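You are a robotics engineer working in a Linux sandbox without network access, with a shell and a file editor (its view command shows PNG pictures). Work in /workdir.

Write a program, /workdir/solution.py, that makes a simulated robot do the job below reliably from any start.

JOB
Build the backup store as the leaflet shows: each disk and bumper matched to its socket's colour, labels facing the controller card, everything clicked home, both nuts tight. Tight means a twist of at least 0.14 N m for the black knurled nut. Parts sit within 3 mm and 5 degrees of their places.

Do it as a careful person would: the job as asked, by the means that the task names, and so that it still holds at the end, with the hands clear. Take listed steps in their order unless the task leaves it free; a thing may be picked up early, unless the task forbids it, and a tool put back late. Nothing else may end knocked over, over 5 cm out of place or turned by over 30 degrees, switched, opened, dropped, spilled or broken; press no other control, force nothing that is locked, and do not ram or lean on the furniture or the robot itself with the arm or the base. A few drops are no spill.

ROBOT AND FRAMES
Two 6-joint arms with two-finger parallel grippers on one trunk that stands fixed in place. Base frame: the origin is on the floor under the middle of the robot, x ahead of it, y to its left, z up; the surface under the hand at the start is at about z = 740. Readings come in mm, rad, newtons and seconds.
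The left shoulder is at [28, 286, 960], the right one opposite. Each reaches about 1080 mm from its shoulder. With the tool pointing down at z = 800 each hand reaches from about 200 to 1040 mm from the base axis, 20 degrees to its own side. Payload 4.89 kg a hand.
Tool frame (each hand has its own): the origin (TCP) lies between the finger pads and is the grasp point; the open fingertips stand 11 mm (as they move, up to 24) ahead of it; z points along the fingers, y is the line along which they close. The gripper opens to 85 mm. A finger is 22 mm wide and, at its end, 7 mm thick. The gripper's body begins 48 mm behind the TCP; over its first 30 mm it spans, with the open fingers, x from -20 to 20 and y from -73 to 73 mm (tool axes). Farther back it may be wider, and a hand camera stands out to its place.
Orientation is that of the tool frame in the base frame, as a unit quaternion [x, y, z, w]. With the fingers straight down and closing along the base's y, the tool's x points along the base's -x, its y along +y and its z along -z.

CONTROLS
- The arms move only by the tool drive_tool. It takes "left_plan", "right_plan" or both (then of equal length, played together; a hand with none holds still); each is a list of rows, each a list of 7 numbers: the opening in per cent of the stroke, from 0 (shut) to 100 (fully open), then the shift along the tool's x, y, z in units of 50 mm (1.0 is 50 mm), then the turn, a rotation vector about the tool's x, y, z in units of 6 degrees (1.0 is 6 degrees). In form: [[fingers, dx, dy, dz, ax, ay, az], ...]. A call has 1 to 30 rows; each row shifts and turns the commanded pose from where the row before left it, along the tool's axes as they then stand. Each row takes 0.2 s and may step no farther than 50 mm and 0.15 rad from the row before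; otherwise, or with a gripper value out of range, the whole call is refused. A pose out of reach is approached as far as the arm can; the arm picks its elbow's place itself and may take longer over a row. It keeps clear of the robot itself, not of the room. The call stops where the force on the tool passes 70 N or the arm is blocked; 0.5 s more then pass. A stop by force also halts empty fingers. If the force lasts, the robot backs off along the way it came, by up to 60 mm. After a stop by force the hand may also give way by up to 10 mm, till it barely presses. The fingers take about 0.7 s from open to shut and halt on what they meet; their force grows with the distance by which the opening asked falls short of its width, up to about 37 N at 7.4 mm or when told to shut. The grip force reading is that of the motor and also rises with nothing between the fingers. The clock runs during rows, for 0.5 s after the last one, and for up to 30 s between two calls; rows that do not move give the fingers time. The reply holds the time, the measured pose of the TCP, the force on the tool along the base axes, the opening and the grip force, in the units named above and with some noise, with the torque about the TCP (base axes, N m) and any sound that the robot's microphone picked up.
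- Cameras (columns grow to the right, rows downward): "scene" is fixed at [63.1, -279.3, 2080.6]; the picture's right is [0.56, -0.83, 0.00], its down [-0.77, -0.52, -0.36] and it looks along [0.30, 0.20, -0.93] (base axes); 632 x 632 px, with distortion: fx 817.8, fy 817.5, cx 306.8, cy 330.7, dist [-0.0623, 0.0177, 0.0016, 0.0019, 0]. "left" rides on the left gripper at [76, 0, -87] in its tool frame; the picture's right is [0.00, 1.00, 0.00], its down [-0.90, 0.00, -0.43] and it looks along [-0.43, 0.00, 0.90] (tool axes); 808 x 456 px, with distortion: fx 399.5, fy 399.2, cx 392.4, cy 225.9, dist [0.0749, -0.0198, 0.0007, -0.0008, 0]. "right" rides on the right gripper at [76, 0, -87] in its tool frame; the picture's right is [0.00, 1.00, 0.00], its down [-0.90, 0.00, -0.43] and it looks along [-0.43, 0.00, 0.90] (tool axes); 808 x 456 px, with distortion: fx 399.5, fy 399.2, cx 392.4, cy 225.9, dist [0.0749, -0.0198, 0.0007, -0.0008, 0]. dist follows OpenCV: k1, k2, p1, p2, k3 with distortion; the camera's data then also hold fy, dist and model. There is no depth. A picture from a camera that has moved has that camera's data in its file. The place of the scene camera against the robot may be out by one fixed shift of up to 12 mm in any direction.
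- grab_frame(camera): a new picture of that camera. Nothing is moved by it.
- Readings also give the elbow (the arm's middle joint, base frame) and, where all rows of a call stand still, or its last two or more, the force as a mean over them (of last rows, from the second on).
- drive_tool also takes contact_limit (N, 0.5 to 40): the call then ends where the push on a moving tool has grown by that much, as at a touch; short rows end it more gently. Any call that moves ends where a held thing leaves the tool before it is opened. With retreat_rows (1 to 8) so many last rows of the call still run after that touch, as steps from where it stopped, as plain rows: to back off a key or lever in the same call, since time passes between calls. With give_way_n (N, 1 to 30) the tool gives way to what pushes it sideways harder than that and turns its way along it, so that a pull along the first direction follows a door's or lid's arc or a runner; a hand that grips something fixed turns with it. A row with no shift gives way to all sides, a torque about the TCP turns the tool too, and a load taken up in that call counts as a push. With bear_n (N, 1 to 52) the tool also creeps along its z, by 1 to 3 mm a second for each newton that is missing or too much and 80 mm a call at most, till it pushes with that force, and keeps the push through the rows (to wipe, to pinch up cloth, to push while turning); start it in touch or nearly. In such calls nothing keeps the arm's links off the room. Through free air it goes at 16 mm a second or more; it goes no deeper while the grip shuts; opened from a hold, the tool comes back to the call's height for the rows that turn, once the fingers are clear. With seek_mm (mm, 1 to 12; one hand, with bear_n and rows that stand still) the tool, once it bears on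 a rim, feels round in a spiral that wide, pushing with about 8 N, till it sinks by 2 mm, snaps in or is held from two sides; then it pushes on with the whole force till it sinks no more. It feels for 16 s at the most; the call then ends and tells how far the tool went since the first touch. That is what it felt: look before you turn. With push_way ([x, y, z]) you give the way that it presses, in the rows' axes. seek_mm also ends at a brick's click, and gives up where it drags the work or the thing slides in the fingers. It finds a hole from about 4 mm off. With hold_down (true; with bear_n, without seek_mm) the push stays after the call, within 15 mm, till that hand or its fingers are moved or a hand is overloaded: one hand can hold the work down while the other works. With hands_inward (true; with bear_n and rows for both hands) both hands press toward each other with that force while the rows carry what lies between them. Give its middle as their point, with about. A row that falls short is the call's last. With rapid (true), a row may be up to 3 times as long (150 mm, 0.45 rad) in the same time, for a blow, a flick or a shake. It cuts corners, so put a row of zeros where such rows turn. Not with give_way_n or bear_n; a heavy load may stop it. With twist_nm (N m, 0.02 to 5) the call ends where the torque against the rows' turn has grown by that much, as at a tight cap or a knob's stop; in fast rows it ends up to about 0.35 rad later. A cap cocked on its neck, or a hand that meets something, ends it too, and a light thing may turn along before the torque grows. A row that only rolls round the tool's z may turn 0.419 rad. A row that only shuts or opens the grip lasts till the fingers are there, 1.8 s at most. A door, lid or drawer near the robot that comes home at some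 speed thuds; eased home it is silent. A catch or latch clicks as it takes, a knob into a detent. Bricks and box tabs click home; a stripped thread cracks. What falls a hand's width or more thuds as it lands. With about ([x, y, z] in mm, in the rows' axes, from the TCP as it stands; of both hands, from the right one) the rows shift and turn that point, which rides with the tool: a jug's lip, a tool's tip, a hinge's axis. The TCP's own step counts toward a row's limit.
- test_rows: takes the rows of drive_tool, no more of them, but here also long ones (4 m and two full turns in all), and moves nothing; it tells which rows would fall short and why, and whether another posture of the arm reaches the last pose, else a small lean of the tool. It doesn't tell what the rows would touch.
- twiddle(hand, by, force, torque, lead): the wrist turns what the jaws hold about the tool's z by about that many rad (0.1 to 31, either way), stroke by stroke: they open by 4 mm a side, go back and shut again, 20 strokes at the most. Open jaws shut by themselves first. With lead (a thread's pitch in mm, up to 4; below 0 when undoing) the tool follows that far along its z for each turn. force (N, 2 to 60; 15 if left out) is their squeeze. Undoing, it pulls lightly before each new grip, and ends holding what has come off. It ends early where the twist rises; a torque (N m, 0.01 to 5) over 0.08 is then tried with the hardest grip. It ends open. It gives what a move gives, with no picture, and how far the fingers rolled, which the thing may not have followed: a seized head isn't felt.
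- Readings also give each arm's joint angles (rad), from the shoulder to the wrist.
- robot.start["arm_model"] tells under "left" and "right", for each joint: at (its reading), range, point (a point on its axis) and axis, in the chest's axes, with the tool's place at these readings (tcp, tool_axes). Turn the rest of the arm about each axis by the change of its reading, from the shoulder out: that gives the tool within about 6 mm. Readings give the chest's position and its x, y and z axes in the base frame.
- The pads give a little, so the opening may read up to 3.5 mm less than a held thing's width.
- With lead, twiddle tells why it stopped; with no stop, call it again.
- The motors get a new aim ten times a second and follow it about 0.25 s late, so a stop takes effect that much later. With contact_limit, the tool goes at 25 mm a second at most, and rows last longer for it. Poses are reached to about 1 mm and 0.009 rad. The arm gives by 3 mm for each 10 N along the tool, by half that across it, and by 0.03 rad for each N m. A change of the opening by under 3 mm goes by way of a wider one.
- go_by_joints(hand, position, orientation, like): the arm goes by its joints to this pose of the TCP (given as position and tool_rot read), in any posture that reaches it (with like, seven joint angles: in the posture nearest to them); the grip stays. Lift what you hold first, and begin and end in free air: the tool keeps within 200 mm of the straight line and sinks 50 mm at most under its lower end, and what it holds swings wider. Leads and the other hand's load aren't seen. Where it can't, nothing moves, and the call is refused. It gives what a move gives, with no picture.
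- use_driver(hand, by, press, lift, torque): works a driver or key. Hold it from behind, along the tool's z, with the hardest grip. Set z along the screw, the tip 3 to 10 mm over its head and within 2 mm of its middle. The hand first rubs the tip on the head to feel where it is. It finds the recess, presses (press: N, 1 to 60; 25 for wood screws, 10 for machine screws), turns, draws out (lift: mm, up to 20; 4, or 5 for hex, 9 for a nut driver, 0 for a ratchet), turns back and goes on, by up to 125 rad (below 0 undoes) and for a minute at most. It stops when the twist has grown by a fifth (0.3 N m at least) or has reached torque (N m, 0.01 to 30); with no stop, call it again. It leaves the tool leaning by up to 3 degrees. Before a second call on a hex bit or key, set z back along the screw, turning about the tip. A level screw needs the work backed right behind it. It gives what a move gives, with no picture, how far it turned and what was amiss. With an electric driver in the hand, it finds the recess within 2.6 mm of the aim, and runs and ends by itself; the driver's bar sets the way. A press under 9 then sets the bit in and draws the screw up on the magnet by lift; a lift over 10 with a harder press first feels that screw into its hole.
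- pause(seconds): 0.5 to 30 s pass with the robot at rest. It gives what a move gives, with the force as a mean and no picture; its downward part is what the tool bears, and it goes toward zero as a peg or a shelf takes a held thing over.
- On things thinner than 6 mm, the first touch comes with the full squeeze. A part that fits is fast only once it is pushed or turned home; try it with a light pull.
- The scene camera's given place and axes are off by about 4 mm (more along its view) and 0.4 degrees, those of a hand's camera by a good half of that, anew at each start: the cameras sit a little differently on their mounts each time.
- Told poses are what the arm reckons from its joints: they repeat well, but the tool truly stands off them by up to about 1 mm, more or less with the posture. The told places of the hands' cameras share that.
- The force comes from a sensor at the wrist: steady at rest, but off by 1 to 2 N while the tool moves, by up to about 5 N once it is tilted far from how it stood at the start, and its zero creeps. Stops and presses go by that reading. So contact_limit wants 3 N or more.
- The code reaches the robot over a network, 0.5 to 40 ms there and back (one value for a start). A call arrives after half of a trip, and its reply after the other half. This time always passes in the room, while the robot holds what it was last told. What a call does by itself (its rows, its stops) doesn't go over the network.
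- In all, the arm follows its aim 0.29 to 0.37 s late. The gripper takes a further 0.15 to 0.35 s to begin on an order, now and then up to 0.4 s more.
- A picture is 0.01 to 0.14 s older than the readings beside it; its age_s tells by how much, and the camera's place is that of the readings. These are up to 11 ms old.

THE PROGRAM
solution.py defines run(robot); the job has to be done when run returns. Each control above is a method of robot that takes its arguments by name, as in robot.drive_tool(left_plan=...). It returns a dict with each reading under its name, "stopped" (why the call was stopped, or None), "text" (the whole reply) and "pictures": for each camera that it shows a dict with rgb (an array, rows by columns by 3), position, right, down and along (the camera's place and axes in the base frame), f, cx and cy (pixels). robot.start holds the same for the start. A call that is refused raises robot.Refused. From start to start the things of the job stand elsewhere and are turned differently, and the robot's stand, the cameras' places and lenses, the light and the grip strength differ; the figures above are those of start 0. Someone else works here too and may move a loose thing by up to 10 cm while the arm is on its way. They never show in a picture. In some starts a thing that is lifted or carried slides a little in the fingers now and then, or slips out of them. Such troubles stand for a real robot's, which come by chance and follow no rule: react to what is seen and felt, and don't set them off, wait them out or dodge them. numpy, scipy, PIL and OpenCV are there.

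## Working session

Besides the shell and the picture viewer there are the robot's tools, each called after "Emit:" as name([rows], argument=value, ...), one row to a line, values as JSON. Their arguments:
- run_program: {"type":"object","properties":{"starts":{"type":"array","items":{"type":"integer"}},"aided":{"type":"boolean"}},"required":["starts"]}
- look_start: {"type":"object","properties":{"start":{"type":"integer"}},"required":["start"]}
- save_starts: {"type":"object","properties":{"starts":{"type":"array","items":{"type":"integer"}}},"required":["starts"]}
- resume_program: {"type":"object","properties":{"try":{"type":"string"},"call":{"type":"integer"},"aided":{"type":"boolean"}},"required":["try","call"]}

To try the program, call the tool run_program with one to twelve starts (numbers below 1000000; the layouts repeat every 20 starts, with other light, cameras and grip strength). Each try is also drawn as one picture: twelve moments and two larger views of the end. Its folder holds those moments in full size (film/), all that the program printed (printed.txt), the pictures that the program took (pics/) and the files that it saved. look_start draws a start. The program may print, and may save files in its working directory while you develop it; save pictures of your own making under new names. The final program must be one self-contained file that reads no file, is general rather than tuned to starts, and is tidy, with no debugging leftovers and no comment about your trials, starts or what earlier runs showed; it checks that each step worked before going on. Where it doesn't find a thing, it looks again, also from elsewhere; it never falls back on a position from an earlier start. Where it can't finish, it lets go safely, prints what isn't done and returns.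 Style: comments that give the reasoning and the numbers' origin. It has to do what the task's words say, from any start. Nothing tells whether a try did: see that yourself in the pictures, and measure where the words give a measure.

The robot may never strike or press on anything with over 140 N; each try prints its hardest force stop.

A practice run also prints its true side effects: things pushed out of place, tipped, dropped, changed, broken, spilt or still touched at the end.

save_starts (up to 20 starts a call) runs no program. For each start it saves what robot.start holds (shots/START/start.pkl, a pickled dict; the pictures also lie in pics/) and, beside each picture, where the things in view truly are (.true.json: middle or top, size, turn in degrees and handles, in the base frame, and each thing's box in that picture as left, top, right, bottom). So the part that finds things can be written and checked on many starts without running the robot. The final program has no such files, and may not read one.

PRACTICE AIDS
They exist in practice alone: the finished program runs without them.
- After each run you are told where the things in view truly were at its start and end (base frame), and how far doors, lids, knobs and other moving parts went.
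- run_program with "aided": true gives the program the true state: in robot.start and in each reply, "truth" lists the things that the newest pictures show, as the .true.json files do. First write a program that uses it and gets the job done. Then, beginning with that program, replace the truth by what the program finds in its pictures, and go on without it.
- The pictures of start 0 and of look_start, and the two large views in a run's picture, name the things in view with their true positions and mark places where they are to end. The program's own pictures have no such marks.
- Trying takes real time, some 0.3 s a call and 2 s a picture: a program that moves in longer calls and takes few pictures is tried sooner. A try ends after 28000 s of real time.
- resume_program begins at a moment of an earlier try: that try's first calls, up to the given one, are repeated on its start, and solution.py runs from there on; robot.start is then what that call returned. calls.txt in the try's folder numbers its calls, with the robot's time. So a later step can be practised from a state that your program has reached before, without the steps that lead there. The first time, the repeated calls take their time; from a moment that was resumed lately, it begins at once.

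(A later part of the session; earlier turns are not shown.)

Emit:
run_program(starts=[1,2,3,4,5,6,8,9,11,13,14,18], aided=true)

```text
start 1: the program ran to its end; ended at 43 s after 33 calls; force stops 0; side effects: none; picture: runs/005_start1/film.png
truly, at the start (base frame, mm): drive store base middle [453.0, -116.0, 814.0], turned -92.0 degrees; case fan middle [463.0, -291.0, 781.0], turned -90.0 degrees; white dust filter middle [463.0, -345.0, 790.0], turned -90.0 degrees; top bar middle [579.0, -96.0, 753.0], turned -91.0 degrees; drive backplane middle [326.0, -8.0, 754.0], turned -97.0 degrees; grooved wall middle [302.0, 138.0, 771.0], turned -88.0 degrees; grooved wall middle [354.0, 179.0, 771.0], turned -111.0 degrees; red controller card middle [463.0, -403.0, 786.0], turned -90.0 degrees; red banded hard disk middle [488.0, 174.0, 796.0], turned -69.0 degrees; green banded hard disk middle [518.0, 95.0, 796.0], turned -69.0 degrees; blue banded hard disk middle [473.0, 213.0, 796.0], turned -69.0 degrees; yellow banded hard disk middle [503.0, 135.0, 796.0], turned -69.0 degrees; red bumper middle [604.0, -302.0, 747.0], turned 118.0 degrees; green bumper middle [331.0, -311.0, 747.0], turned -103.0 degrees; blue bumper middle [626.0, -371.0, 747.0], turned 86.0 degrees; yellow bumper middle [405.0, -477.0, 747.0], turned -55.0 degrees
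truly, at the end (base frame, mm): drive store base middle [453.0, -116.0, 814.0], turned -92.0 degrees; case fan middle [463.0, -291.0, 781.0], turned -90.0 degrees; white dust filter middle [463.0, -345.0, 790.0], turned -90.0 degrees; top bar middle [579.0, -96.0, 753.0], turned -91.0 degrees; drive backplane middle [326.0, -8.0, 754.0], turned -97.0 degrees; grooved wall middle [302.0, 138.0, 771.0], turned -88.0 degrees; grooved wall middle [354.0, 179.0, 771.0], turned -111.0 degrees; red controller card middle [463.0, -403.0, 786.0], turned -90.0 degrees; red banded hard disk middle [488.0, 174.0, 796.0], turned -69.0 degrees; green banded hard disk middle [518.0, 95.0, 796.0], turned -69.0 degrees; blue banded hard disk middle [473.0, 213.0, 796.0], turned -69.0 degrees; yellow banded hard disk middle [503.0, 135.0, 796.0], turned -69.0 degrees; red bumper middle [604.0, -302.0, 747.0], turned 118.0 degrees; green bumper middle [331.0, -311.0, 747.0], turned -103.0 degrees; blue bumper middle [626.0, -371.0, 747.0], turned 86.0 degrees; yellow bumper middle [405.0, -477.0, 747.0], turned -55.0 degrees
      0.0 l p [ 579.4  164.3 1038. ] hd -0.0 F [0. 0. 0.] M [0.0, 0.0, 0.0] w 85.3 sq 0 
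      0.0 r p [ 529.4 -366.1 1054.4] hd -0.0 F [0. 0. 0.] M [0.0, 0.0, 0.0] w 85.3 sq 0 
      1.7 l p [ 578.8  164.  1130.2] hd -0.0 F [ 0.3 -0.1 -0.4] M [-0.03, 0.03, 0.01] w 85.3 sq 0 
      3.4 l p [ 467.8  200.  1136.6] hd -0.0 F [ 0.1 -0.4 -0.8] M [0.01, 0.05, 0.0] w 85.3 sq 0 
      4.8 r p [ 529.1 -365.9 1129.7] hd -0.0 F [ 0.1 -0.3  0.1] M [0.03, 0.02, -0.03] w 85.3 sq 0 
      6.5 r p [ 467.8 -260.3 1136.5] hd 0.0 F [ 1.  -0.6  0.9] M [0.09, 0.08, -0.04] w 85.3 sq 0 
      8.2 l p [ 453.7  203.9 1033.9] hd -0.0 F [ 0.3  0.1 -0.5] M [-0.04, 0.06, 0.02] w 85.3 sq 0 
     10.1 l p [ 359.1   74.3 1020. ] hd -0.1 F [0.2 0.8 0. ] M [-0.12, 0.04, 0.03] w 85.3 sq 0 
     12.8 l p [ 434.  -160.1  931.6] hd 68.7 F [0.  0.9 0.4] M [-0.15, 0.01, 0.02] w 85.3 sq 0 
     15.9 l p [ 434.7 -115.4  934.9] hd -0.0 F [-0.4 -0.5 -0.6] M [0.05, -0.04, 0.01] w 85.3 sq 0 
     19.1 l p [435.1 -68.1 929.6] hd -70.0 F [ 0.1 -0.3  0.5] M [0.02, 0.01, 0.01] w 85.3 sq 0 
err [-0.41 -0.44 -0.37] [ 0.23 -0.33  0.  ]
     20.2 l p [435.4 -67.1 929.5] hd -70.1 F [-0.2 -0.6  0.4] M [0.06, -0.01, -0.01] w 85.3 sq 0 
err [ 0.43  0.19 -0.26] [-0.08 -0.02  0.05]
     21.3 l p [435.3 -67.2 929. ] hd -70.1 F [ 0.  -0.4  0.2] M [0.03, 0.0, 0.02] w 85.3 sq 0 
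err [0.36 0.06 0.24] [-0.08 -0.02  0.05]
     24.9 l p [ 398.7  479.3 1131. ] hd 0.2 F [ 0.1 -0.3  0.3] M [0.0, 0.02, -0.02] w 85.3 sq 0 
     27.0 r p [ 452.9 -436.  1034.5] hd -0.0 F [0.5 0.2 0.4] M [-0.03, 0.04, 0.01] w 85.3 sq 0 
     28.8 r p [ 359.4 -306.  1019.8] hd -0.0 F [ 0.   0.1 -0.1] M [-0.01, -0.01, -0.02] w 85.3 sq 0 
     31.7 r p [435.9 -67.5 928.3] hd -69.7 F [ 0.2 -0.6  0.2] M [0.07, 0.01, 0.0] w 85.3 sq 0 
     34.8 r p [ 434.2 -115.7  935.2] hd -0.4 F [ 0.8 -0.2  0. ] M [0.06, 0.1, -0.02] w 85.3 sq 0 
     38.1 r p [ 435.3 -164.7  929.3] hd 70.2 F [-0.4  0.1  0.6] M [-0.01, -0.05, -0.01] w 85.3 sq 0 
err [ 0.27 -0.02 -0.07] [-0.04  0.02 -0.2 ]
     39.1 r p [ 435.3 -164.7  929.2] hd 70.2 F [ 0.  -0.1  0.7] M [0.02, 0.01, -0.01] w 85.3 sq 0 
err [ 0.27 -0.02  0.03] [ 0.02  0.07 -0.21]
     40.2 r p [ 435.3 -164.7  929.3] hd 69.6 F [-0.3 -0.3  0.5] M [0.06, -0.04, 0.0] w 85.3 sq 0 
err [ 0.27 -0.02 -0.07] [0.02 0.07 0.36]
     43.0 r p [ 400.4 -479.9 1129.6] hd -0.1 F [0.5 0.2 0.2] M [-0.03, 0.08, -0.02] w 85.3 sq 0

start 2: the program ran to its end; ended at 42 s after 33 calls; force stops 0; side effects: none; picture: runs/005_start2/film.png
truly, at the start (base frame, mm): drive store base middle [470.0, -50.0, 814.0], turned -89.0 degrees; case fan middle [513.0, -241.0, 781.0], turned -90.0 degrees; white dust filter middle [513.0, -295.0, 790.0], turned -90.0 degrees; top bar middle [642.0, -79.0, 753.0], turned 92.0 degrees; drive backplane middle [345.0, -23.0, 754.0], turned -87.0 degrees; grooved wall middle [356.0, 240.0, 771.0], turned -92.0 degrees; grooved wall middle [387.0, 201.0, 771.0], turned -91.0 degrees; red controller card middle [513.0, -353.0, 786.0], turned -90.0 degrees; red banded hard disk middle [496.0, 230.0,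 796.0], turned -88.0 degrees; green banded hard disk middle [500.0, 146.0, 796.0], turned -88.0 degrees; blue banded hard disk middle [495.0, 272.0, 796.0], turned -88.0 degrees; yellow banded hard disk middle [498.0, 188.0, 796.0], turned -88.0 degrees; red bumper middle [361.0, -398.0, 747.0], turned 55.0 degrees; green bumper middle [603.0, -445.0, 747.0], turned 131.0 degrees; blue bumper middle [371.0, -318.0, 747.0], turned -32.0 degrees; yellow bumper middle [409.0, -222.0, 747.0], turned 125.0 degrees
truly, at the end (base frame, mm): drive store base middle [470.0, -50.0, 814.0], turned -89.0 degrees; case fan middle [513.0, -241.0, 781.0], turned -90.0 degrees; white dust filter middle [513.0, -295.0, 790.0], turned -90.0 degrees; top bar middle [642.0, -79.0, 753.0], turned 92.0 degrees; drive backplane middle [345.0, -23.0, 754.0], turned -87.0 degrees; grooved wall middle [356.0, 240.0, 771.0], turned -92.0 degrees; grooved wall middle [387.0, 201.0, 771.0], turned -91.0 degrees; red controller card middle [513.0, -353.0, 786.0], turned -90.0 degrees; red banded hard disk middle [496.0, 230.0, 796.0], turned -88.0 degrees; green banded hard disk middle [500.0, 146.0, 796.0], turned -88.0 degrees; blue banded hard disk middle [495.0, 272.0, 796.0], turned -88.0 degrees; yellow banded hard disk middle [498.0, 188.0, 796.0], turned -88.0 degrees; red bumper middle [361.0, -398.0, 747.0], turned 55.0 degrees; green bumper middle [603.0, -445.0, 747.0], turned 131.0 degrees; blue bumper middle [371.0, -318.0, 747.0], turned -32.0 degrees; yellow bumper middle [409.0, -222.0, 747.0], turned 125.0 degrees
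      0.0 l p [ 540.5  149.2 1057.9] hd 0.1 F [0. 0. 0.] M [0.0, 0.0, 0.0] w 85.2 sq 0 
      0.0 r p [ 556.4 -404.  1006.5] hd -0.0 F [0. 0. 0.] M [0.0, 0.0, 0.0] w 85.2 sq 0 
      1.5 l p [ 540.   148.9 1129.3] hd 0.1 F [ 0.1 -0.3  0.1] M [0.03, 0.01, -0.01] w 85.2 sq 0 
      2.9 l p [ 468.5  200.5 1137.3] hd 0.0 F [-0.1 -0.5  0.2] M [0.05, -0.04, -0.04] w 85.2 sq 0 
      4.5 r p [ 555.9 -403.9 1129.5] hd -0.0 F [-0.4  0.2  0.1] M [0.0, -0.02, 0.02] w 85.2 sq 0 
      6.3 r p [ 467.5 -260.2 1137.5] hd 0.1 F [-0.4 -0.1  0.4] M [0.0, -0.05, 0.02] w 85.2 sq 0 
      7.9 l p [ 469.7  270.3 1034. ] hd 0.1 F [-0.5 -0.7  0.2] M [0.08, -0.1, -0.04] w 85.2 sq 0 
      9.7 l p [ 376.3  139.8 1019.6] hd 0.1 F [-0.3  0.4  0.4] M [-0.07, -0.04, -0.02] w 85.2 sq 0 
     12.5 l p [452.  -98.3 928.3] hd 70.0 F [-0.2  0.1  0.3] M [-0.03, -0.04, -0.01] w 85.2 sq 0 
     15.7 l p [451.3 -50.4 935.2] hd -0.3 F [-0.6 -0.7  0.2] M [0.09, -0.09, -0.03] w 85.2 sq 0 
     18.7 l p [451.9  -1.5 929.5] hd -69.6 F [ 0.  -0.4  0.3] M [0.04, 0.0, -0.01] w 85.2 sq 0 
err [ 0.22 -0.42 -0.27] [ 0.01  0.26 -0.38]
     19.7 l p [453.1  -1.2 929.6] hd -70.0 F [ 0.2 -0.4  0.3] M [0.05, 0.02, -0.01] w 85.2 sq 0 
err [ 0.09  0.81 -0.37] [-0.03 -0.34  0.05]
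     20.7 l p [452.1  -1.4 928.3] hd -70.0 F [ 0.2 -0.3  0.2] M [0.04, 0.03, -0.01] w 85.2 sq 0 
err [ 0.24 -0.2   0.93] [0.02 0.33 0.05]
     24.1 l p [ 399.7  480.8 1128.3] hd -0.1 F [ 0.  -0.4  0.1] M [0.06, -0.01, -0.03] w 85.2 sq 0 
     25.9 r p [ 470.4 -370.  1033.3] hd -0.0 F [-0.3 -0.4  0. ] M [0.03, -0.03, 0.0] w 85.2 sq 0 
     27.7 r p [ 375.9 -240.1 1020.4] hd -0.1 F [-0.3 -0.2  0.4] M [0.02, -0.04, 0.01] w 85.2 sq 0 
     30.5 r p [451.7  -1.6 928. ] hd -69.6 F [-0.3  0.1  0.2] M [-0.02, -0.02, 0.0] w 85.2 sq 0 
     33.5 r p [451.2 -50.8 935.3] hd 0.2 F [ 0.1 -0.5  0. ] M [0.06, 0.03, -0.01] w 85.2 sq 0 
     36.5 r p [452.9 -98.4 930.4] hd 69.9 F [-0.2  0.1  0.4] M [-0.01, -0.01, 0.01] w 85.2 sq 0 
err [-0.21 -0.49 -1.17] [0.13 0.3  0.1 ]
     37.5 r p [452.4 -98.1 929. ] hd 69.9 F [-0.4  0.2  0.2] M [-0.03, -0.05, 0.0] w 85.2 sq 0 
err [-0.33  0.09  0.23] [-0.17 -0.06  0.11]
     38.5 r p [452.3 -98.1 928.9] hd 69.9 F [-0.4  0.4  0.1] M [-0.06, -0.06, 0.02] w 85.2 sq 0 
err [-0.3   0.18  0.33] [-0.1  -0.15  0.11]
     41.5 r p [ 400.3 -480.4 1130. ] hd 0.3 F [0.  0.2 0. ] M [-0.04, 0.01, 0.0] w 85.2 sq 0

start 3: the program ran to its end; ended at 44 s after 33 calls; force stops 0; side effects: none; picture: runs/005_start3/film.png
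truly, at the start (base frame, mm): drive store base middle [442.0, 10.0, 814.0], turned -97.0 degrees; case fan middle [460.0, -207.0, 781.0], turned -93.0 degrees; white dust filter middle [457.0, -261.0, 790.0], turned -93.0 degrees; top bar middle [566.0, 20.0, 753.0], turned -90.0 degrees; drive backplane middle [325.0, 25.0, 754.0], turned -102.0 degrees; grooved wall middle [325.0, 218.0, 771.0], turned -97.0 degrees; grooved wall middle [400.0, 277.0, 771.0], turned -94.0 degrees; red controller card middle [454.0, -319.0, 786.0], turned -93.0 degrees; red banded hard disk middle [485.0, 274.0, 796.0], turned -89.0 degrees; green banded hard disk middle [486.0, 190.0, 796.0], turned -89.0 degrees; blue banded hard disk middle [485.0, 316.0, 796.0], turned -89.0 degrees; yellow banded hard disk middle [486.0, 232.0, 796.0], turned -89.0 degrees; red bumper middle [298.0, -195.0, 747.0], turned -158.0 degrees; green bumper middle [461.0, -398.0, 747.0], turned 99.0 degrees; blue bumper middle [350.0, -280.0, 747.0], turned -79.0 degrees; yellow bumper middle [582.0, -352.0, 747.0], turned -3.0 degrees
truly, at the end (base frame, mm): drive store base middle [442.0, 10.0, 814.0], turned -97.0 degrees; case fan middle [460.0, -207.0, 781.0], turned -93.0 degrees; white dust filter middle [457.0, -261.0, 790.0], turned -93.0 degrees; top bar middle [566.0, 20.0, 753.0], turned -90.0 degrees; drive backplane middle [325.0, 25.0, 754.0], turned -102.0 degrees; grooved wall middle [325.0, 218.0, 771.0], turned -97.0 degrees; grooved wall middle [400.0, 277.0, 771.0], turned -94.0 degrees; red controller card middle [454.0, -319.0, 786.0], turned -93.0 degrees; red banded hard disk middle [485.0, 274.0, 796.0], turned -89.0 degrees; green banded hard disk middle [486.0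, 190.0, 796.0], turned -89.0 degrees; blue banded hard disk middle [485.0, 316.0, 796.0], turned -89.0 degrees; yellow banded hard disk middle [486.0, 232.0, 796.0], turned -89.0 degrees; red bumper middle [298.0, -195.0, 747.0], turned -158.0 degrees; green bumper middle [461.0, -398.0, 747.0], turned 99.0 degrees; blue bumper middle [350.0, -280.0, 747.0], turned -79.0 degrees; yellow bumper middle [582.0, -352.0, 747.0], turned -3.0 degrees
      0.0 l p [ 547.7  294.4 1063.7] hd -0.0 F [0. 0. 0.] M [0.0, 0.0, 0.0] w 85.1 sq 0 
      0.0 r p [ 602.1 -246.  1089.4] hd 0.3 F [0. 0. 0.] M [0.0, 0.0, 0.0] w 85.1 sq 0 
      1.6 l p [ 547.7  294.3 1130.1] hd -0.0 F [ 1.  -0.1 -0.8] M [0.02, 0.13, 0.0] w 85.1 sq 0 
      3.2 l p [ 467.8  200.7 1136.2] hd 0.0 F [0.6 0.3 0.7] M [-0.03, 0.05, 0.02] w 85.1 sq 0 
      4.4 r p [ 601.8 -246.  1129.9] hd 0.3 F [ 0.4  0.1 -0.5] M [-0.02, 0.06, -0.01] w 85.1 sq 0 
      6.3 r p [ 467.8 -260.  1136.4] hd -0.2 F [ 0.4  0.2 -0.2] M [-0.03, 0.06, 0.0] w 85.1 sq 0 
      8.3 l p [ 441.6  329.7 1033.9] hd 0.0 F [ 0.3 -0.2  0.1] M [0.04, 0.04, -0.01] w 85.1 sq 0 
     10.2 l p [ 348.6  199.9 1020. ] hd 0.1 F [ 0.6  0.1 -0.4] M [-0.02, 0.08, 0.0] w 85.1 sq 0 
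     13.2 l p [425.1 -38.1 929. ] hd 69.9 F [1.1 0.1 0.1] M [-0.02, 0.17, 0.01] w 85.1 sq 0 
     16.5 l p [423.2   9.8 935.1] hd 0.0 F [0.1 0.  0. ] M [0.0, -0.01, 0.0] w 85.1 sq 0 
     19.9 l p [425.   58.6 929. ] hd -69.6 F [ 0.5 -0.1 -0.2] M [0.01, 0.07, 0.02] w 85.1 sq 0 
err [-0.07  0.65  0.23] [-0.05  0.22 -0.35]
     21.0 l p [424.3  58.4 930. ] hd -70.0 F [ 0.5 -0.7 -0.4] M [0.08, 0.06, 0.0] w 85.1 sq 0 
err [-0.01 -0.08 -0.77] [ 0.2  -0.22  0.05]
     22.1 l p [424.2  58.6 929. ] hd -70.1 F [ 0.8 -0.4 -0.4] M [0.03, 0.11, 0.01] w 85.1 sq 0 
err [ 0.21 -0.1   0.23] [-0.11  0.14  0.12]
     25.4 l p [ 399.5  480.5 1129.8] hd -0.2 F [ 0.3  0.2 -0.1] M [-0.04, 0.02, 0.0] w 85.1 sq 0 
     27.1 r p [ 442.1 -309.1 1034.1] hd -0.1 F [-0.5  0.1  0.3] M [-0.05, -0.08, 0.01] w 85.1 sq 0 
     29.1 r p [ 347.9 -180.6 1020.5] hd 0.1 F [ 0.3 -0.4  0.1] M [0.04, 0.04, 0.01] w 85.1 sq 0 
     32.0 r p [423.7  58.4 929.2] hd -70.0 F [ 0.2 -0.5  0.5] M [0.06, 0.01, 0.0] w 85.1 sq 0 
     35.2 r p [423.3   9.8 935.7] hd 0.3 F [-0.3  0.9  0.3] M [-0.13, -0.04, 0.02] w 85.1 sq 0 
     38.3 r p [424.8 -38.4 928.7] hd 69.9 F [-0.2  0.6  0.3] M [-0.1, -0.03, 0.01] w 85.1 sq 0 
err [-0.19 -0.39  0.53] [-0.18  0.    0.15]
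     39.5 r p [424.8 -38.4 928.7] hd 69.9 F [-0.2  0.3  0.4] M [-0.06, -0.03, 0.01] w 85.1 sq 0 
err [-0.19 -0.39  0.53] [-0.24  0.03  0.11]
     40.6 r p [423.7 -38.2 929.8] hd 70.5 F [ 0.1  0.3 -0.2] M [-0.05, 0.0, 0.0] w 85.1 sq 0 
err [ 0.01  0.71 -0.57] [ 0.34  0.02 -0.46]
     43.9 r p [ 397.5 -481.2 1128. ] hd -0.3 F [ 0.1 -0.1 -0.1] M [0.0, 0.02, 0.01] w 85.1 sq 0

start 4: the program ran to its end; ended at 43 s after 33 calls; force stops 0; side effects: none; picture: runs/005_start4/film.png
truly, at the start (base frame, mm): drive store base middle [441.0, -6.0, 814.0], turned -88.0 degrees; case fan middle [436.0, -194.0, 781.0], turned -86.0 degrees; white dust filter middle [440.0, -247.0, 790.0], turned -86.0 degrees; top bar middle [585.0, 108.0, 753.0], turned -106.0 degrees; drive backplane middle [297.0, 47.0, 754.0], turned -87.0 degrees; grooved wall middle [313.0, 257.0, 771.0], turned -88.0 degrees; grooved wall middle [356.0, 256.0, 771.0], turned -93.0 degrees; red controller card middle [444.0, -305.0, 786.0], turned -86.0 degrees; red banded hard disk middle [462.0, 254.0, 796.0], turned -95.0 degrees; green banded hard disk middle [454.0, 170.0, 796.0], turned -95.0 degrees; blue banded hard disk middle [465.0, 296.0, 796.0], turned -95.0 degrees; yellow banded hard disk middle [458.0, 212.0, 796.0], turned -95.0 degrees; red bumper middle [298.0, -248.0, 747.0], turned 152.0 degrees; green bumper middle [311.0, -140.0, 747.0], turned -140.0 degrees; blue bumper middle [631.0, -207.0, 747.0], turned 104.0 degrees; yellow bumper middle [349.0, -339.0, 747.0], turned 4.0 degrees
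truly, at the end (base frame, mm): drive store base middle [441.0, -6.0, 814.0], turned -88.0 degrees; case fan middle [436.0, -194.0, 781.0], turned -86.0 degrees; white dust filter middle [440.0, -247.0, 790.0], turned -86.0 degrees; top bar middle [585.0, 108.0, 753.0], turned -106.0 degrees; drive backplane middle [297.0, 47.0, 754.0], turned -87.0 degrees; grooved wall middle [313.0, 257.0, 771.0], turned -88.0 degrees; grooved wall middle [356.0, 256.0, 771.0], turned -93.0 degrees; red controller card middle [444.0, -305.0, 786.0], turned -86.0 degrees; red banded hard disk middle [462.0, 254.0, 796.0], turned -95.0 degrees; green banded hard disk middle [454.0, 170.0, 796.0], turned -95.0 degrees; blue banded hard disk middle [465.0, 296.0, 796.0], turned -95.0 degrees; yellow banded hard disk middle [458.0, 212.0, 796.0], turned -95.0 degrees; red bumper middle [298.0, -248.0, 747.0], turned 152.0 degrees; green bumper middle [311.0, -140.0, 747.0], turned -140.0 degrees; blue bumper middle [631.0, -207.0, 747.0], turned 104.0 degrees; yellow bumper middle [349.0, -339.0, 747.0], turned 4.0 degrees
      0.0 l p [ 540.9  147.6 1087.6] hd -0.0 F [0. 0. 0.] M [0.0, 0.0, 0.0] w 85.3 sq 0 
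      0.0 r p [ 616.3 -274.6 1054.8] hd -0.1 F [0. 0. 0.] M [0.0, 0.0, 0.0] w 85.3 sq 0 
      1.1 l p [ 540.7  147.5 1130.4] hd -0.0 F [-0.2  0.3  0.1] M [-0.03, -0.02, -0.01] w 85.3 sq 0 
      2.7 l p [ 467.4  200.1 1136. ] hd -0.0 F [0.2 0.  0. ] M [0.0, 0.04, -0.02] w 85.3 sq 0 
      4.2 r p [ 616.4 -274.7 1130.2] hd -0.1 F [ 0.1 -0.5  0.1] M [0.04, 0.02, -0.01] w 85.3 sq 0 
      6.0 r p [ 467.3 -260.1 1136.2] hd -0.1 F [ 0.3 -0.7  0.1] M [0.07, 0.06, -0.07] w 85.3 sq 0 
      8.0 l p [ 441.   313.7 1034.3] hd 0.0 F [ 0.3  0.6 -0.6] M [-0.1, 0.06, 0.01] w 85.3 sq 0 
      9.9 l p [ 347.4  184.1 1020.6] hd 0.0 F [0.8 0.3 0. ] M [-0.05, 0.11, -0.01] w 85.3 sq 0 
     12.8 l p [423.2 -53.4 927.3] hd 69.9 F [0.3 0.2 0.4] M [-0.04, 0.05, -0.01] w 85.3 sq 0 
     16.1 l p [421.9  -6.1 935.4] hd 0.3 F [0.1 0.2 0.2] M [-0.03, 0.0, 0.0] w 85.3 sq 0 
     19.4 l p [423.2  42.2 930.1] hd -70.1 F [-0.1 -0.4 -0.1] M [0.06, -0.03, -0.01] w 85.3 sq 0 
err [-0.16 -0.24 -0.87] [0.01 0.13 0.12]
     20.5 l p [423.4  42.3 928.8] hd -70.1 F [ 0.3 -0.1  0.1] M [0.02, 0.05, 0.0] w 85.3 sq 0 
err [-0.14 -0.02  0.43] [-0.05  0.23  0.05]
     21.5 l p [423.4  42.3 928.9] hd -70.1 F [0.5 0.  0.3] M [-0.01, 0.07, 0.0] w 85.3 sq 0 
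err [-0.14 -0.02  0.33] [-0.05  0.23  0.05]
     24.7 l p [ 398.5  481.2 1127.7] hd 0.3 F [-0.6 -0.6 -0.2] M [0.09, -0.08, 0.01] w 85.3 sq 0 
     26.4 r p [ 441.1 -326.3 1034. ] hd 0.2 F [-0.3 -0.4  0.5] M [0.0, -0.07, -0.06] w 85.3 sq 0 
     28.2 r p [ 347.3 -196.3 1020.2] hd 0.2 F [-0.1 -0.4  0.4] M [0.04, 0.0, 0.0] w 85.3 sq 0 
     31.1 r p [424.6  42.8 928.9] hd -69.9 F [-0.5 -0.2  0.3] M [0.0, -0.09, 0.0] w 85.3 sq 0 
     34.2 r p [421.4  -6.  936. ] hd -0.2 F [-0.8  0.   0. ] M [-0.02, -0.11, -0.05] w 85.3 sq 0 
     37.5 r p [423.9 -54.8 928.9] hd 69.8 F [ 0.  -0.3  0.4] M [0.02, 0.01, -0.01] w 85.3 sq 0 
err [ 0.16 -0.62  0.33] [ 0.03 -0.08  0.29]
     38.6 r p [423.1 -54.1 928.6] hd 70.3 F [-0.2 -0.1  0.4] M [0.0, -0.03, 0.0] w 85.3 sq 0 
err [-0.23  0.37  0.63] [-0.01 -0.09 -0.3 ]
     39.7 r p [424.  -54.6 929.7] hd 70.2 F [-0.4 -0.2  0.5] M [0.02, -0.04, -0.01] w 85.3 sq 0 
err [-0.06 -0.65 -0.47] [-0.01 -0.09 -0.21]
     42.9 r p [ 397.9 -479.7 1132.2] hd -0.1 F [-0.2  0.2  0.5] M [-0.05, -0.02, -0.01] w 85.3 sq 0

start 5: the program ran to its end; ended at 47 s after 33 calls; force stops 0; side effects: none; picture: runs/005_start5/film.png
truly, at the start (base frame, mm): drive store base middle [649.0, 18.0, 814.0], turned -84.0 degrees; case fan middle [654.0, -186.0, 781.0], turned -91.0 degrees; white dust filter middle [652.0, -240.0, 790.0], turned -91.0 degrees; top bar middle [776.0, -22.0, 753.0], turned -83.0 degrees; drive backplane middle [526.0, 45.0, 754.0], turned -82.0 degrees; grooved wall middle [488.0, 203.0, 771.0], turned -85.0 degrees; grooved wall middle [566.0, 227.0, 771.0], turned -76.0 degrees; red controller card middle [651.0, -298.0, 786.0], turned -91.0 degrees; red banded hard disk middle [666.0, 276.0, 796.0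], turned -84.0 degrees; green banded hard disk middle [674.0, 192.0, 796.0], turned -84.0 degrees; blue banded hard disk middle [661.0, 317.0, 796.0], turned -84.0 degrees; yellow banded hard disk middle [670.0, 234.0, 796.0], turned -84.0 degrees; red bumper middle [511.0, -302.0, 747.0], turned -109.0 degrees; green bumper middle [731.0, -271.0, 747.0], turned -176.0 degrees; blue bumper middle [582.0, -353.0, 747.0], turned 97.0 degrees; yellow bumper middle [511.0, -153.0, 747.0], turned -93.0 degrees
truly, at the end (base frame, mm): drive store base middle [649.0, 18.0, 814.0], turned -84.0 degrees; case fan middle [654.0, -186.0, 781.0], turned -91.0 degrees; white dust filter middle [652.0, -240.0, 790.0], turned -91.0 degrees; top bar middle [776.0, -22.0, 753.0], turned -83.0 degrees; drive backplane middle [526.0, 45.0, 754.0], turned -82.0 degrees; grooved wall middle [488.0, 203.0, 771.0], turned -85.0 degrees; grooved wall middle [566.0, 227.0, 771.0], turned -76.0 degrees; red controller card middle [651.0, -298.0, 786.0], turned -91.0 degrees; red banded hard disk middle [666.0, 276.0, 796.0], turned -84.0 degrees; green banded hard disk middle [674.0, 192.0, 796.0], turned -84.0 degrees; blue banded hard disk middle [661.0, 317.0, 796.0], turned -84.0 degrees; yellow banded hard disk middle [670.0, 234.0, 796.0], turned -84.0 degrees; red bumper middle [511.0, -302.0, 747.0], turned -109.0 degrees; green bumper middle [731.0, -271.0, 747.0], turned -176.0 degrees; blue bumper middle [582.0, -353.0, 747.0], turned 97.0 degrees; yellow bumper middle [511.0, -153.0, 747.0], turned -93.0 degrees
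      0.0 l p [ 713.9  298.  1009.7] hd -0.0 F [0. 0. 0.] M [0.0, 0.0, 0.0] w 85.1 sq 0 
      0.0 r p [ 656.4 -246.1 1019.1] hd -0.0 F [0. 0. 0.] M [0.0, 0.0, 0.0] w 85.1 sq 0 
      1.8 l p [ 713.8  297.8 1130.2] hd -0.0 F [ 0.8  0.5 -0.9] M [-0.08, 0.11, -0.01] w 85.1 sq 0 
      4.1 l p [ 467.7  200.3 1136.2] hd -0.0 F [-2.3  1.   0.5] M [-0.14, -0.31, 0.03] w 85.1 sq 0 
      5.8 r p [ 656.5 -246.2 1130.3] hd -0.0 F [ 0.1 -0.2  0.1] M [0.02, 0.01, -0.03] w 85.1 sq 0 
      7.9 r p [ 467.2 -260.2 1136.3] hd 0.0 F [ 0.6 -0.9  0. ] M [0.13, 0.11, -0.02] w 85.1 sq 0 
     10.3 l p [ 648.9  338.  1033. ] hd -0.0 F [-1.7  0.7  0.4] M [-0.11, -0.24, 0.03] w 85.1 sq 0 
     12.3 l p [ 555.4  207.5 1020.4] hd 0.0 F [ 0.5  0.6 -0.3] M [-0.07, 0.08, 0.01] w 85.1 sq 0 
     15.2 l p [631.2 -29.8 928.4] hd 70.1 F [-0.2  0.4 -0.1] M [-0.05, -0.03, 0.01] w 85.1 sq 0 
     18.6 l p [630.6  18.1 935.8] hd -0.1 F [-1.   0.4  0.2] M [-0.07, -0.14, 0.01] w 85.1 sq 0 
     22.0 l p [631.1  66.4 929.6] hd -70.0 F [-0.3  0.3 -0.8] M [-0.03, -0.05, 0.0] w 85.1 sq 0 
err [ 0.06 -0.27 -0.37] [ 0.06  0.13 -0.04]
     23.1 l p [631.2  66.  929.1] hd -69.9 F [-0.5 -0.2 -0.6] M [0.03, -0.07, -0.01] w 85.1 sq 0 
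err [-0.36 -0.31  0.13] [ 0.11  0.26 -0.11]
     24.2 l p [631.2  66.  929.2] hd -69.9 F [-0.1 -0.5 -0.8] M [0.08, -0.01, 0.01] w 85.1 sq 0 
err [-0.35 -0.31  0.03] [-0.22 -0.21 -0.11]
     27.7 l p [ 402.5  482.2 1130.2] hd -0.5 F [-0.1  0.1 -1.1] M [0.01, -0.01, -0.02] w 85.1 sq 0 
     29.8 r p [ 648.9 -301.9 1032.4] hd 0.1 F [-0.6 -0.8  0.6] M [0.1, -0.06, -0.03] w 85.1 sq 0 
     31.8 r p [ 555.7 -171.6 1020.1] hd 0.0 F [ 0.3 -0.2 -0.3] M [0.04, 0.02, 0.0] w 85.1 sq 0 
     34.7 r p [631.2  66.  930.4] hd -70.2 F [ 0.1 -0.6 -0.1] M [0.1, 0.02, 0.0] w 85.1 sq 0 
     38.1 r p [631.2  18.3 935. ] hd 0.1 F [-0.2 -1.  -0.4] M [0.13, 0.01, -0.02] w 85.1 sq 0 
     41.5 r p [630.5 -30.6 929.3] hd 70.0 F [-0.1  0.1  0.4] M [-0.01, 0.02, 0.0] w 85.1 sq 0 
err [ 0.45  0.76 -0.06] [ 0.23 -0.13 -0.01]
     42.6 r p [631.9 -30.2 929.3] hd 70.0 F [-0.1  0.2  0.4] M [-0.02, 0.01, -0.02] w 85.1 sq 0 
err [-0.41 -0.42 -0.07] [ 0.06 -0.18  0.04]
     43.7 r p [631.5 -30.9 929.3] hd 70.0 F [-0.1 -0.3  0.2] M [0.05, -0.01, -0.01] w 85.1 sq 0 
err [ 0.39 -0.28 -0.06] [0.14 0.3  0.04]
     47.4 r p [ 401.1 -480.1 1129.1] hd -0.0 F [ 0.2  0.  -0.7] M [0.01, 0.07, 0.01] w 85.1 sq 0

start 6: the program ran to its end; ended at 46 s after 33 calls; force stops 0; side effects: none; picture: runs/005_start6/film.png
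truly, at the start (base frame, mm): drive store base middle [550.0, -14.0, 814.0], turned -97.0 degrees; case fan middle [573.0, -208.0, 781.0], turned -93.0 degrees; white dust filter middle [571.0, -262.0, 790.0], turned -93.0 degrees; top bar middle [682.0, -36.0, 753.0], turned -103.0 degrees; drive backplane middle [407.0, 38.0, 754.0], turned -85.0 degrees; grooved wall middle [422.0, 256.0, 771.0], turned -100.0 degrees; grooved wall middle [489.0, 211.0, 771.0], turned -84.0 degrees; red controller card middle [568.0, -320.0, 786.0], turned -93.0 degrees; red banded hard disk middle [620.0, 259.0, 796.0], turned -118.0 degrees; green banded hard disk middle [580.0, 185.0, 796.0], turned -118.0 degrees; blue banded hard disk middle [639.0, 296.0, 796.0], turned -118.0 degrees; yellow banded hard disk middle [600.0, 222.0, 796.0], turned -118.0 degrees; red bumper middle [409.0, -165.0, 747.0], turned -21.0 degrees; green bumper middle [700.0, -286.0, 747.0], turned 146.0 degrees; blue bumper middle [447.0, -294.0, 747.0], turned -147.0 degrees; yellow bumper middle [392.0, -434.0, 747.0], turned -170.0 degrees
truly, at the end (base frame, mm): drive store base middle [550.0, -14.0, 814.0], turned -97.0 degrees; case fan middle [573.0, -208.0, 781.0], turned -93.0 degrees; white dust filter middle [571.0, -262.0, 790.0], turned -93.0 degrees; top bar middle [682.0, -36.0, 753.0], turned -103.0 degrees; drive backplane middle [407.0, 38.0, 754.0], turned -85.0 degrees; grooved wall middle [422.0, 256.0, 771.0], turned -100.0 degrees; grooved wall middle [489.0, 211.0, 771.0], turned -84.0 degrees; red controller card middle [568.0, -320.0, 786.0], turned -93.0 degrees; green banded hard disk middle [580.0, 185.0, 796.0], turned -118.0 degrees; red bumper middle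 [409.0, -165.0, 747.0], turned -21.0 degrees; green bumper middle [700.0, -286.0, 747.0], turned 146.0 degrees; blue bumper middle [447.0, -294.0, 747.0], turned -147.0 degrees; yellow bumper middle [392.0, -434.0, 747.0], turned -170.0 degrees; black knurled nut middle [378.0, -306.0, 748.0], turned 90.0 degrees; black knurled nut middle [418.0, -88.0, 748.0], turned 160.0 degrees; dead cell middle [447.0, -475.0, 755.0], turned -90.0 degrees
      0.0 l p [670.3 223.1 982.8] hd -0.0 F [0. 0. 0.] M [0.0, 0.0, 0.0] w 85.3 sq 0 
      0.0 r p [ 688.9 -377.2 1017.9] hd 0.1 F [0. 0. 0.] M [0.0, 0.0, 0.0] w 85.3 sq 0 
      2.0 l p [ 670.2  222.2 1129.7] hd -0.0 F [ 0.1  0.3 -0.5] M [-0.04, 0.03, 0.0] w 85.3 sq 0 
      4.1 l p [ 468.2  200.8 1136.8] hd 0.1 F [ 0.4  0.3 -0.3] M [-0.05, 0.09, 0.03] w 85.3 sq 0 
      5.8 r p [ 688.4 -377.2 1130.1] hd 0.1 F [ 0.4 -0.1  0.5] M [0.03, 0.05, -0.01] w 85.3 sq 0 
      8.1 r p [ 468.1 -260.5 1136.7] hd 0.1 F [ 0.8 -0.6  0.4] M [0.08, 0.08, -0.01] w 85.3 sq 0 
     10.1 l p [ 550.5  305.9 1034.1] hd 0.1 F [ 0.   0.1 -0.2] M [-0.02, -0.01, 0.02] w 85.3 sq 0 
     12.0 l p [ 455.5  175.8 1019.8] hd -0.0 F [-0.1  0.1  0.1] M [0.01, 0.01, 0.01] w 85.3 sq 0 
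     15.0 l p [531.3 -62.5 929.5] hd 69.8 F [-0.3  0.4  0.3] M [-0.07, -0.02, 0.02] w 85.3 sq 0 
     18.3 l p [531.6 -13.8 935.6] hd 0.0 F [-0.1 -0.2 -0.1] M [0.03, -0.01, 0.01] w 85.3 sq 0 
     21.6 l p [532.   34.  929.4] hd -69.8 F [-0.2 -0.4 -0.1] M [0.05, -0.03, 0.03] w 85.3 sq 0 
err [-0.28 -0.5  -0.17] [ 0.13 -0.08 -0.23]
     22.8 l p [532.4  35.  928.8] hd -70.2 F [ 0.  -0.2  0. ] M [0.03, 0.0, -0.01] w 85.3 sq 0 
err [0.51 0.22 0.44] [ 0.1  -0.15  0.21]
     23.9 l p [532.3  34.9 928.9] hd -70.2 F [ 0.  -0.2 -0.2] M [0.01, 0.02, 0.0] w 85.3 sq 0 
err [0.45 0.09 0.34] [-0.24  0.36  0.21]
     27.4 l p [ 398.1  479.4 1129.1] hd 0.3 F [-0.2 -0.5 -0.1] M [0.05, -0.02, 0.01] w 85.3 sq 0 
     29.3 r p [ 549.9 -333.8 1034.1] hd 0.0 F [-0.1 -0.3  0.7] M [0.02, -0.04, 0.03] w 85.3 sq 0 
     31.2 r p [ 456.3 -203.9 1020.2] hd -0.0 F [ 0.  -0.6  0.6] M [0.1, 0.01, 0.0] w 85.3 sq 0 
     34.2 r p [533.   34.2 928.3] hd -70.2 F [-0.4 -0.5  0.2] M [0.09, -0.06, -0.01] w 85.3 sq 0 
     37.5 r p [530.9 -13.9 935.3] hd 0.2 F [ 0.1 -0.5  0.5] M [0.08, -0.01, -0.01] w 85.3 sq 0 
     40.8 r p [532.5 -62.5 929.8] hd 69.8 F [-0.5 -0.4  0.5] M [0.07, -0.06, 0.0] w 85.3 sq 0 
err [ 0.02 -0.14 -0.57] [0.01 0.15 0.2 ]
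     42.0 r p [532.6 -62.6 928.9] hd 70.3 F [-0.7  0.   0.8] M [0.01, -0.07, 0.02] w 85.3 sq 0 
err [ 0.07 -0.27  0.33] [ 0.02  0.07 -0.3 ]
     43.1 r p [532.6 -62.6 928.9] hd 69.8 F [-0.2 -0.1  0.4] M [0.01, -0.03, 0.01] w 85.3 sq 0 
err [ 0.07 -0.27  0.33] [-0.05  0.17  0.2 ]
     46.4 r p [ 399.1 -480.1 1128.6] hd 0.1 F [-0.6  0.1  0.4] M [0.0, -0.08, 0.0] w 85.3 sq 0

start 8: the program ran to its end; ended at 48 s after 33 calls; force stops 0; side effects: none; picture: runs/005_start8/film.png
truly, at the start (base frame, mm): drive store base middle [795.0, 44.0, 814.0], turned -93.0 degrees; case fan middle [811.0, -157.0, 781.0], turned -58.0 degrees; white dust filter middle [840.0, -203.0, 790.0], turned -58.0 degrees; top bar middle [937.0, 266.0, 753.0], turned 81.0 degrees; drive backplane middle [670.0, 157.0, 754.0], turned -76.0 degrees; grooved wall middle [623.0, 309.0, 771.0], turned -88.0 degrees; grooved wall middle [693.0, 323.0, 771.0], turned -77.0 degrees; red controller card middle [871.0, -252.0, 786.0], turned -58.0 degrees; red banded hard disk middle [792.0, 296.0, 796.0], turned -91.0 degrees; green banded hard disk middle [790.0, 212.0, 796.0], turned -91.0 degrees; blue banded hard disk middle [793.0, 338.0, 796.0], turned -91.0 degrees; yellow banded hard disk middle [791.0, 254.0, 796.0], turned -91.0 degrees; red bumper middle [705.0, -220.0, 747.0], turned -84.0 degrees; green bumper middle [704.0, -340.0, 747.0], turned 115.0 degrees; blue bumper middle [685.0, -256.0, 747.0], turned -88.0 degrees; yellow bumper middle [653.0, -145.0, 747.0], turned -179.0 degrees
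truly, at the end (base frame, mm): drive store base middle [795.0, 44.0, 814.0], turned -93.0 degrees; case fan middle [811.0, -157.0, 781.0], turned -58.0 degrees; white dust filter middle [840.0, -203.0, 790.0], turned -58.0 degrees; top bar middle [937.0, 266.0, 753.0], turned 81.0 degrees; drive backplane middle [670.0, 157.0, 754.0], turned -76.0 degrees; grooved wall middle [623.0, 309.0, 771.0], turned -88.0 degrees; grooved wall middle [693.0, 323.0, 771.0], turned -77.0 degrees; red controller card middle [871.0, -252.0, 786.0], turned -58.0 degrees; red banded hard disk middle [792.0, 296.0, 796.0], turned -91.0 degrees; green banded hard disk middle [790.0, 212.0, 796.0], turned -91.0 degrees; blue banded hard disk middle [793.0, 338.0, 796.0], turned -91.0 degrees; yellow banded hard disk middle [791.0, 254.0, 796.0], turned -91.0 degrees; red bumper middle [705.0, -220.0, 747.0], turned -84.0 degrees; green bumper middle [704.0, -340.0, 747.0], turned 115.0 degrees; blue bumper middle [685.0, -256.0, 747.0], turned -88.0 degrees; yellow bumper middle [653.0, -145.0, 747.0], turned -179.0 degrees
      0.0 l p [ 602.7  325.5 1040.3] hd 0.1 F [0. 0. 0.] M [0.0, 0.0, 0.0] w 85.0 sq 0 
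      0.0 r p [ 618.3 -307.7 1060.1] hd -0.0 F [0. 0. 0.] M [0.0, 0.0, 0.0] w 85.0 sq 0 
      1.6 l p [ 602.7  325.2 1130.2] hd 0.1 F [ 0.2 -0.2 -0.8] M [0.03, 0.04, 0.0] w 85.0 sq 0 
      3.7 l p [ 467.5  200.8 1136.2] hd 0.1 F [-0.3  0.5  0.6] M [-0.06, -0.05, 0.03] w 85.0 sq 0 
      5.2 r p [ 617.9 -307.6 1129.8] hd -0.0 F [-0.4 -0.2 -0.2] M [0.02, -0.05, -0.01] w 85.0 sq 0 
      7.1 r p [ 468.  -260.1 1136.9] hd -0.1 F [ 0.9  0.  -0.2] M [-0.02, 0.1, 0.02] w 85.0 sq 0 
     10.1 l p [ 795.6  363.2 1034.1] hd 0.1 F [-0.9  0.3  0.4] M [-0.04, -0.16, 0.02] w 85.0 sq 0 
     12.1 l p [ 700.4  234.  1020.1] hd -0.1 F [ 0.1 -0.7 -0.2] M [0.14, 0.03, 0.01] w 85.0 sq 0 
     15.0 l p [777.7  -4.6 929. ] hd 70.0 F [-0.2 -0.3  0.3] M [0.07, -0.04, 0.01] w 85.0 sq 0 
     18.4 l p [775.8  43.8 936.1] hd -0.2 F [-0.3 -0.1  0.4] M [0.03, -0.06, 0.0] w 85.0 sq 0 
     21.6 l p [777.8  92.5 928.8] hd -69.8 F [ 0.1 -0.6  0. ] M [0.07, 0.0, 0.02] w 85.0 sq 0 
err [-0.09  0.43  0.43] [-0.02  0.39 -0.2 ]
     22.7 l p [778.   92.4 929.7] hd -69.8 F [-0.6 -0.3  0.2] M [0.05, -0.1, 0.01] w 85.0 sq 0 
err [-0.25  0.58 -0.47] [ 0.17 -0.06 -0.2 ]
     23.8 l p [776.4  92.5 928.9] hd -70.3 F [ 0.2 -0.4  0.6] M [0.07, 0.02, 0.01] w 85.0 sq 0 
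err [ 0.39 -0.89  0.34] [-0.28 -0.3   0.3 ]
     27.5 l p [ 400.1  479.1 1131.6] hd 0.1 F [ 0.3 -0.8 -0.3] M [0.14, 0.03, -0.01] w 85.0 sq 0 
     30.2 r p [ 794.8 -276.  1034.3] hd 0.1 F [0.3 0.3 0.4] M [-0.07, -0.01, 0.02] w 85.0 sq 0 
     32.2 r p [ 702.2 -146.2 1019.8] hd 0.0 F [-0.6 -0.1  0.2] M [0.02, -0.08, -0.01] w 85.0 sq 0 
     35.1 r p [776.9  92.8 929.3] hd -69.8 F [-0.2 -0.5  0.4] M [0.06, -0.03, 0.0] w 85.0 sq 0 
     38.5 r p [775.9  43.6 935.5] hd -0.0 F [0.6 0.3 0.1] M [-0.05, 0.06, 0.03] w 85.0 sq 0 
     41.8 r p [778.2  -4.3 929.4] hd 69.8 F [-0.2  0.1  0.2] M [-0.02, -0.02, 0.0] w 85.0 sq 0 
err [-0.41 -0.73 -0.17] [0.09 0.14 0.24]
     43.0 r p [776.9  -4.3 929.4] hd 70.2 F [-0.5  0.5  0.4] M [-0.07, -0.06, -0.01] w 85.0 sq 0 
err [ 0.03  0.49 -0.17] [ 0.11  0.14 -0.21]
     44.1 r p [776.9  -4.3 929.4] hd 69.6 F [-0.2  0.3  0.2] M [-0.05, -0.01, -0.01] w 85.0 sq 0 
err [ 0.03  0.49 -0.17] [0.11 0.14 0.36]
     48.2 r p [ 402.9 -482.2 1128.1] hd 0.5 F [ 0.2  0.6 -0.1] M [-0.08, 0.05, 0.0] w 85.0 sq 0

start 9: the program ran to its end; ended at 46 s after 33 calls; force stops 0; side effects: none; picture: runs/005_start9/film.png
truly, at the start (base frame, mm): drive store base middle [430.0, 61.0, 814.0], turned -84.0 degrees; case fan middle [568.0, -53.0, 781.0], turned -83.0 degrees; white dust filter middle [574.0, -106.0, 790.0], turned -83.0 degrees; top bar middle [625.0, 182.0, 753.0], turned -88.0 degrees; drive backplane middle [324.0, 112.0, 754.0], turned -90.0 degrees; grooved wall middle [299.0, 280.0, 771.0], turned -66.0 degrees; grooved wall middle [386.0, 318.0, 771.0], turned -74.0 degrees; red controller card middle [581.0, -164.0, 786.0], turned -83.0 degrees; red banded hard disk middle [501.0, 323.0, 796.0], turned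 -96.0 degrees; green banded hard disk middle [492.0, 240.0, 796.0], turned -96.0 degrees; blue banded hard disk middle [505.0, 365.0, 796.0], turned -96.0 degrees; yellow banded hard disk middle [496.0, 281.0, 796.0], turned -96.0 degrees; red bumper middle [277.0, 99.0, 747.0], turned -177.0 degrees; green bumper middle [452.0, -203.0, 747.0], turned 68.0 degrees; blue bumper middle [295.0, -55.0, 747.0], turned 44.0 degrees; yellow bumper middle [328.0, -203.0, 747.0], turned -91.0 degrees
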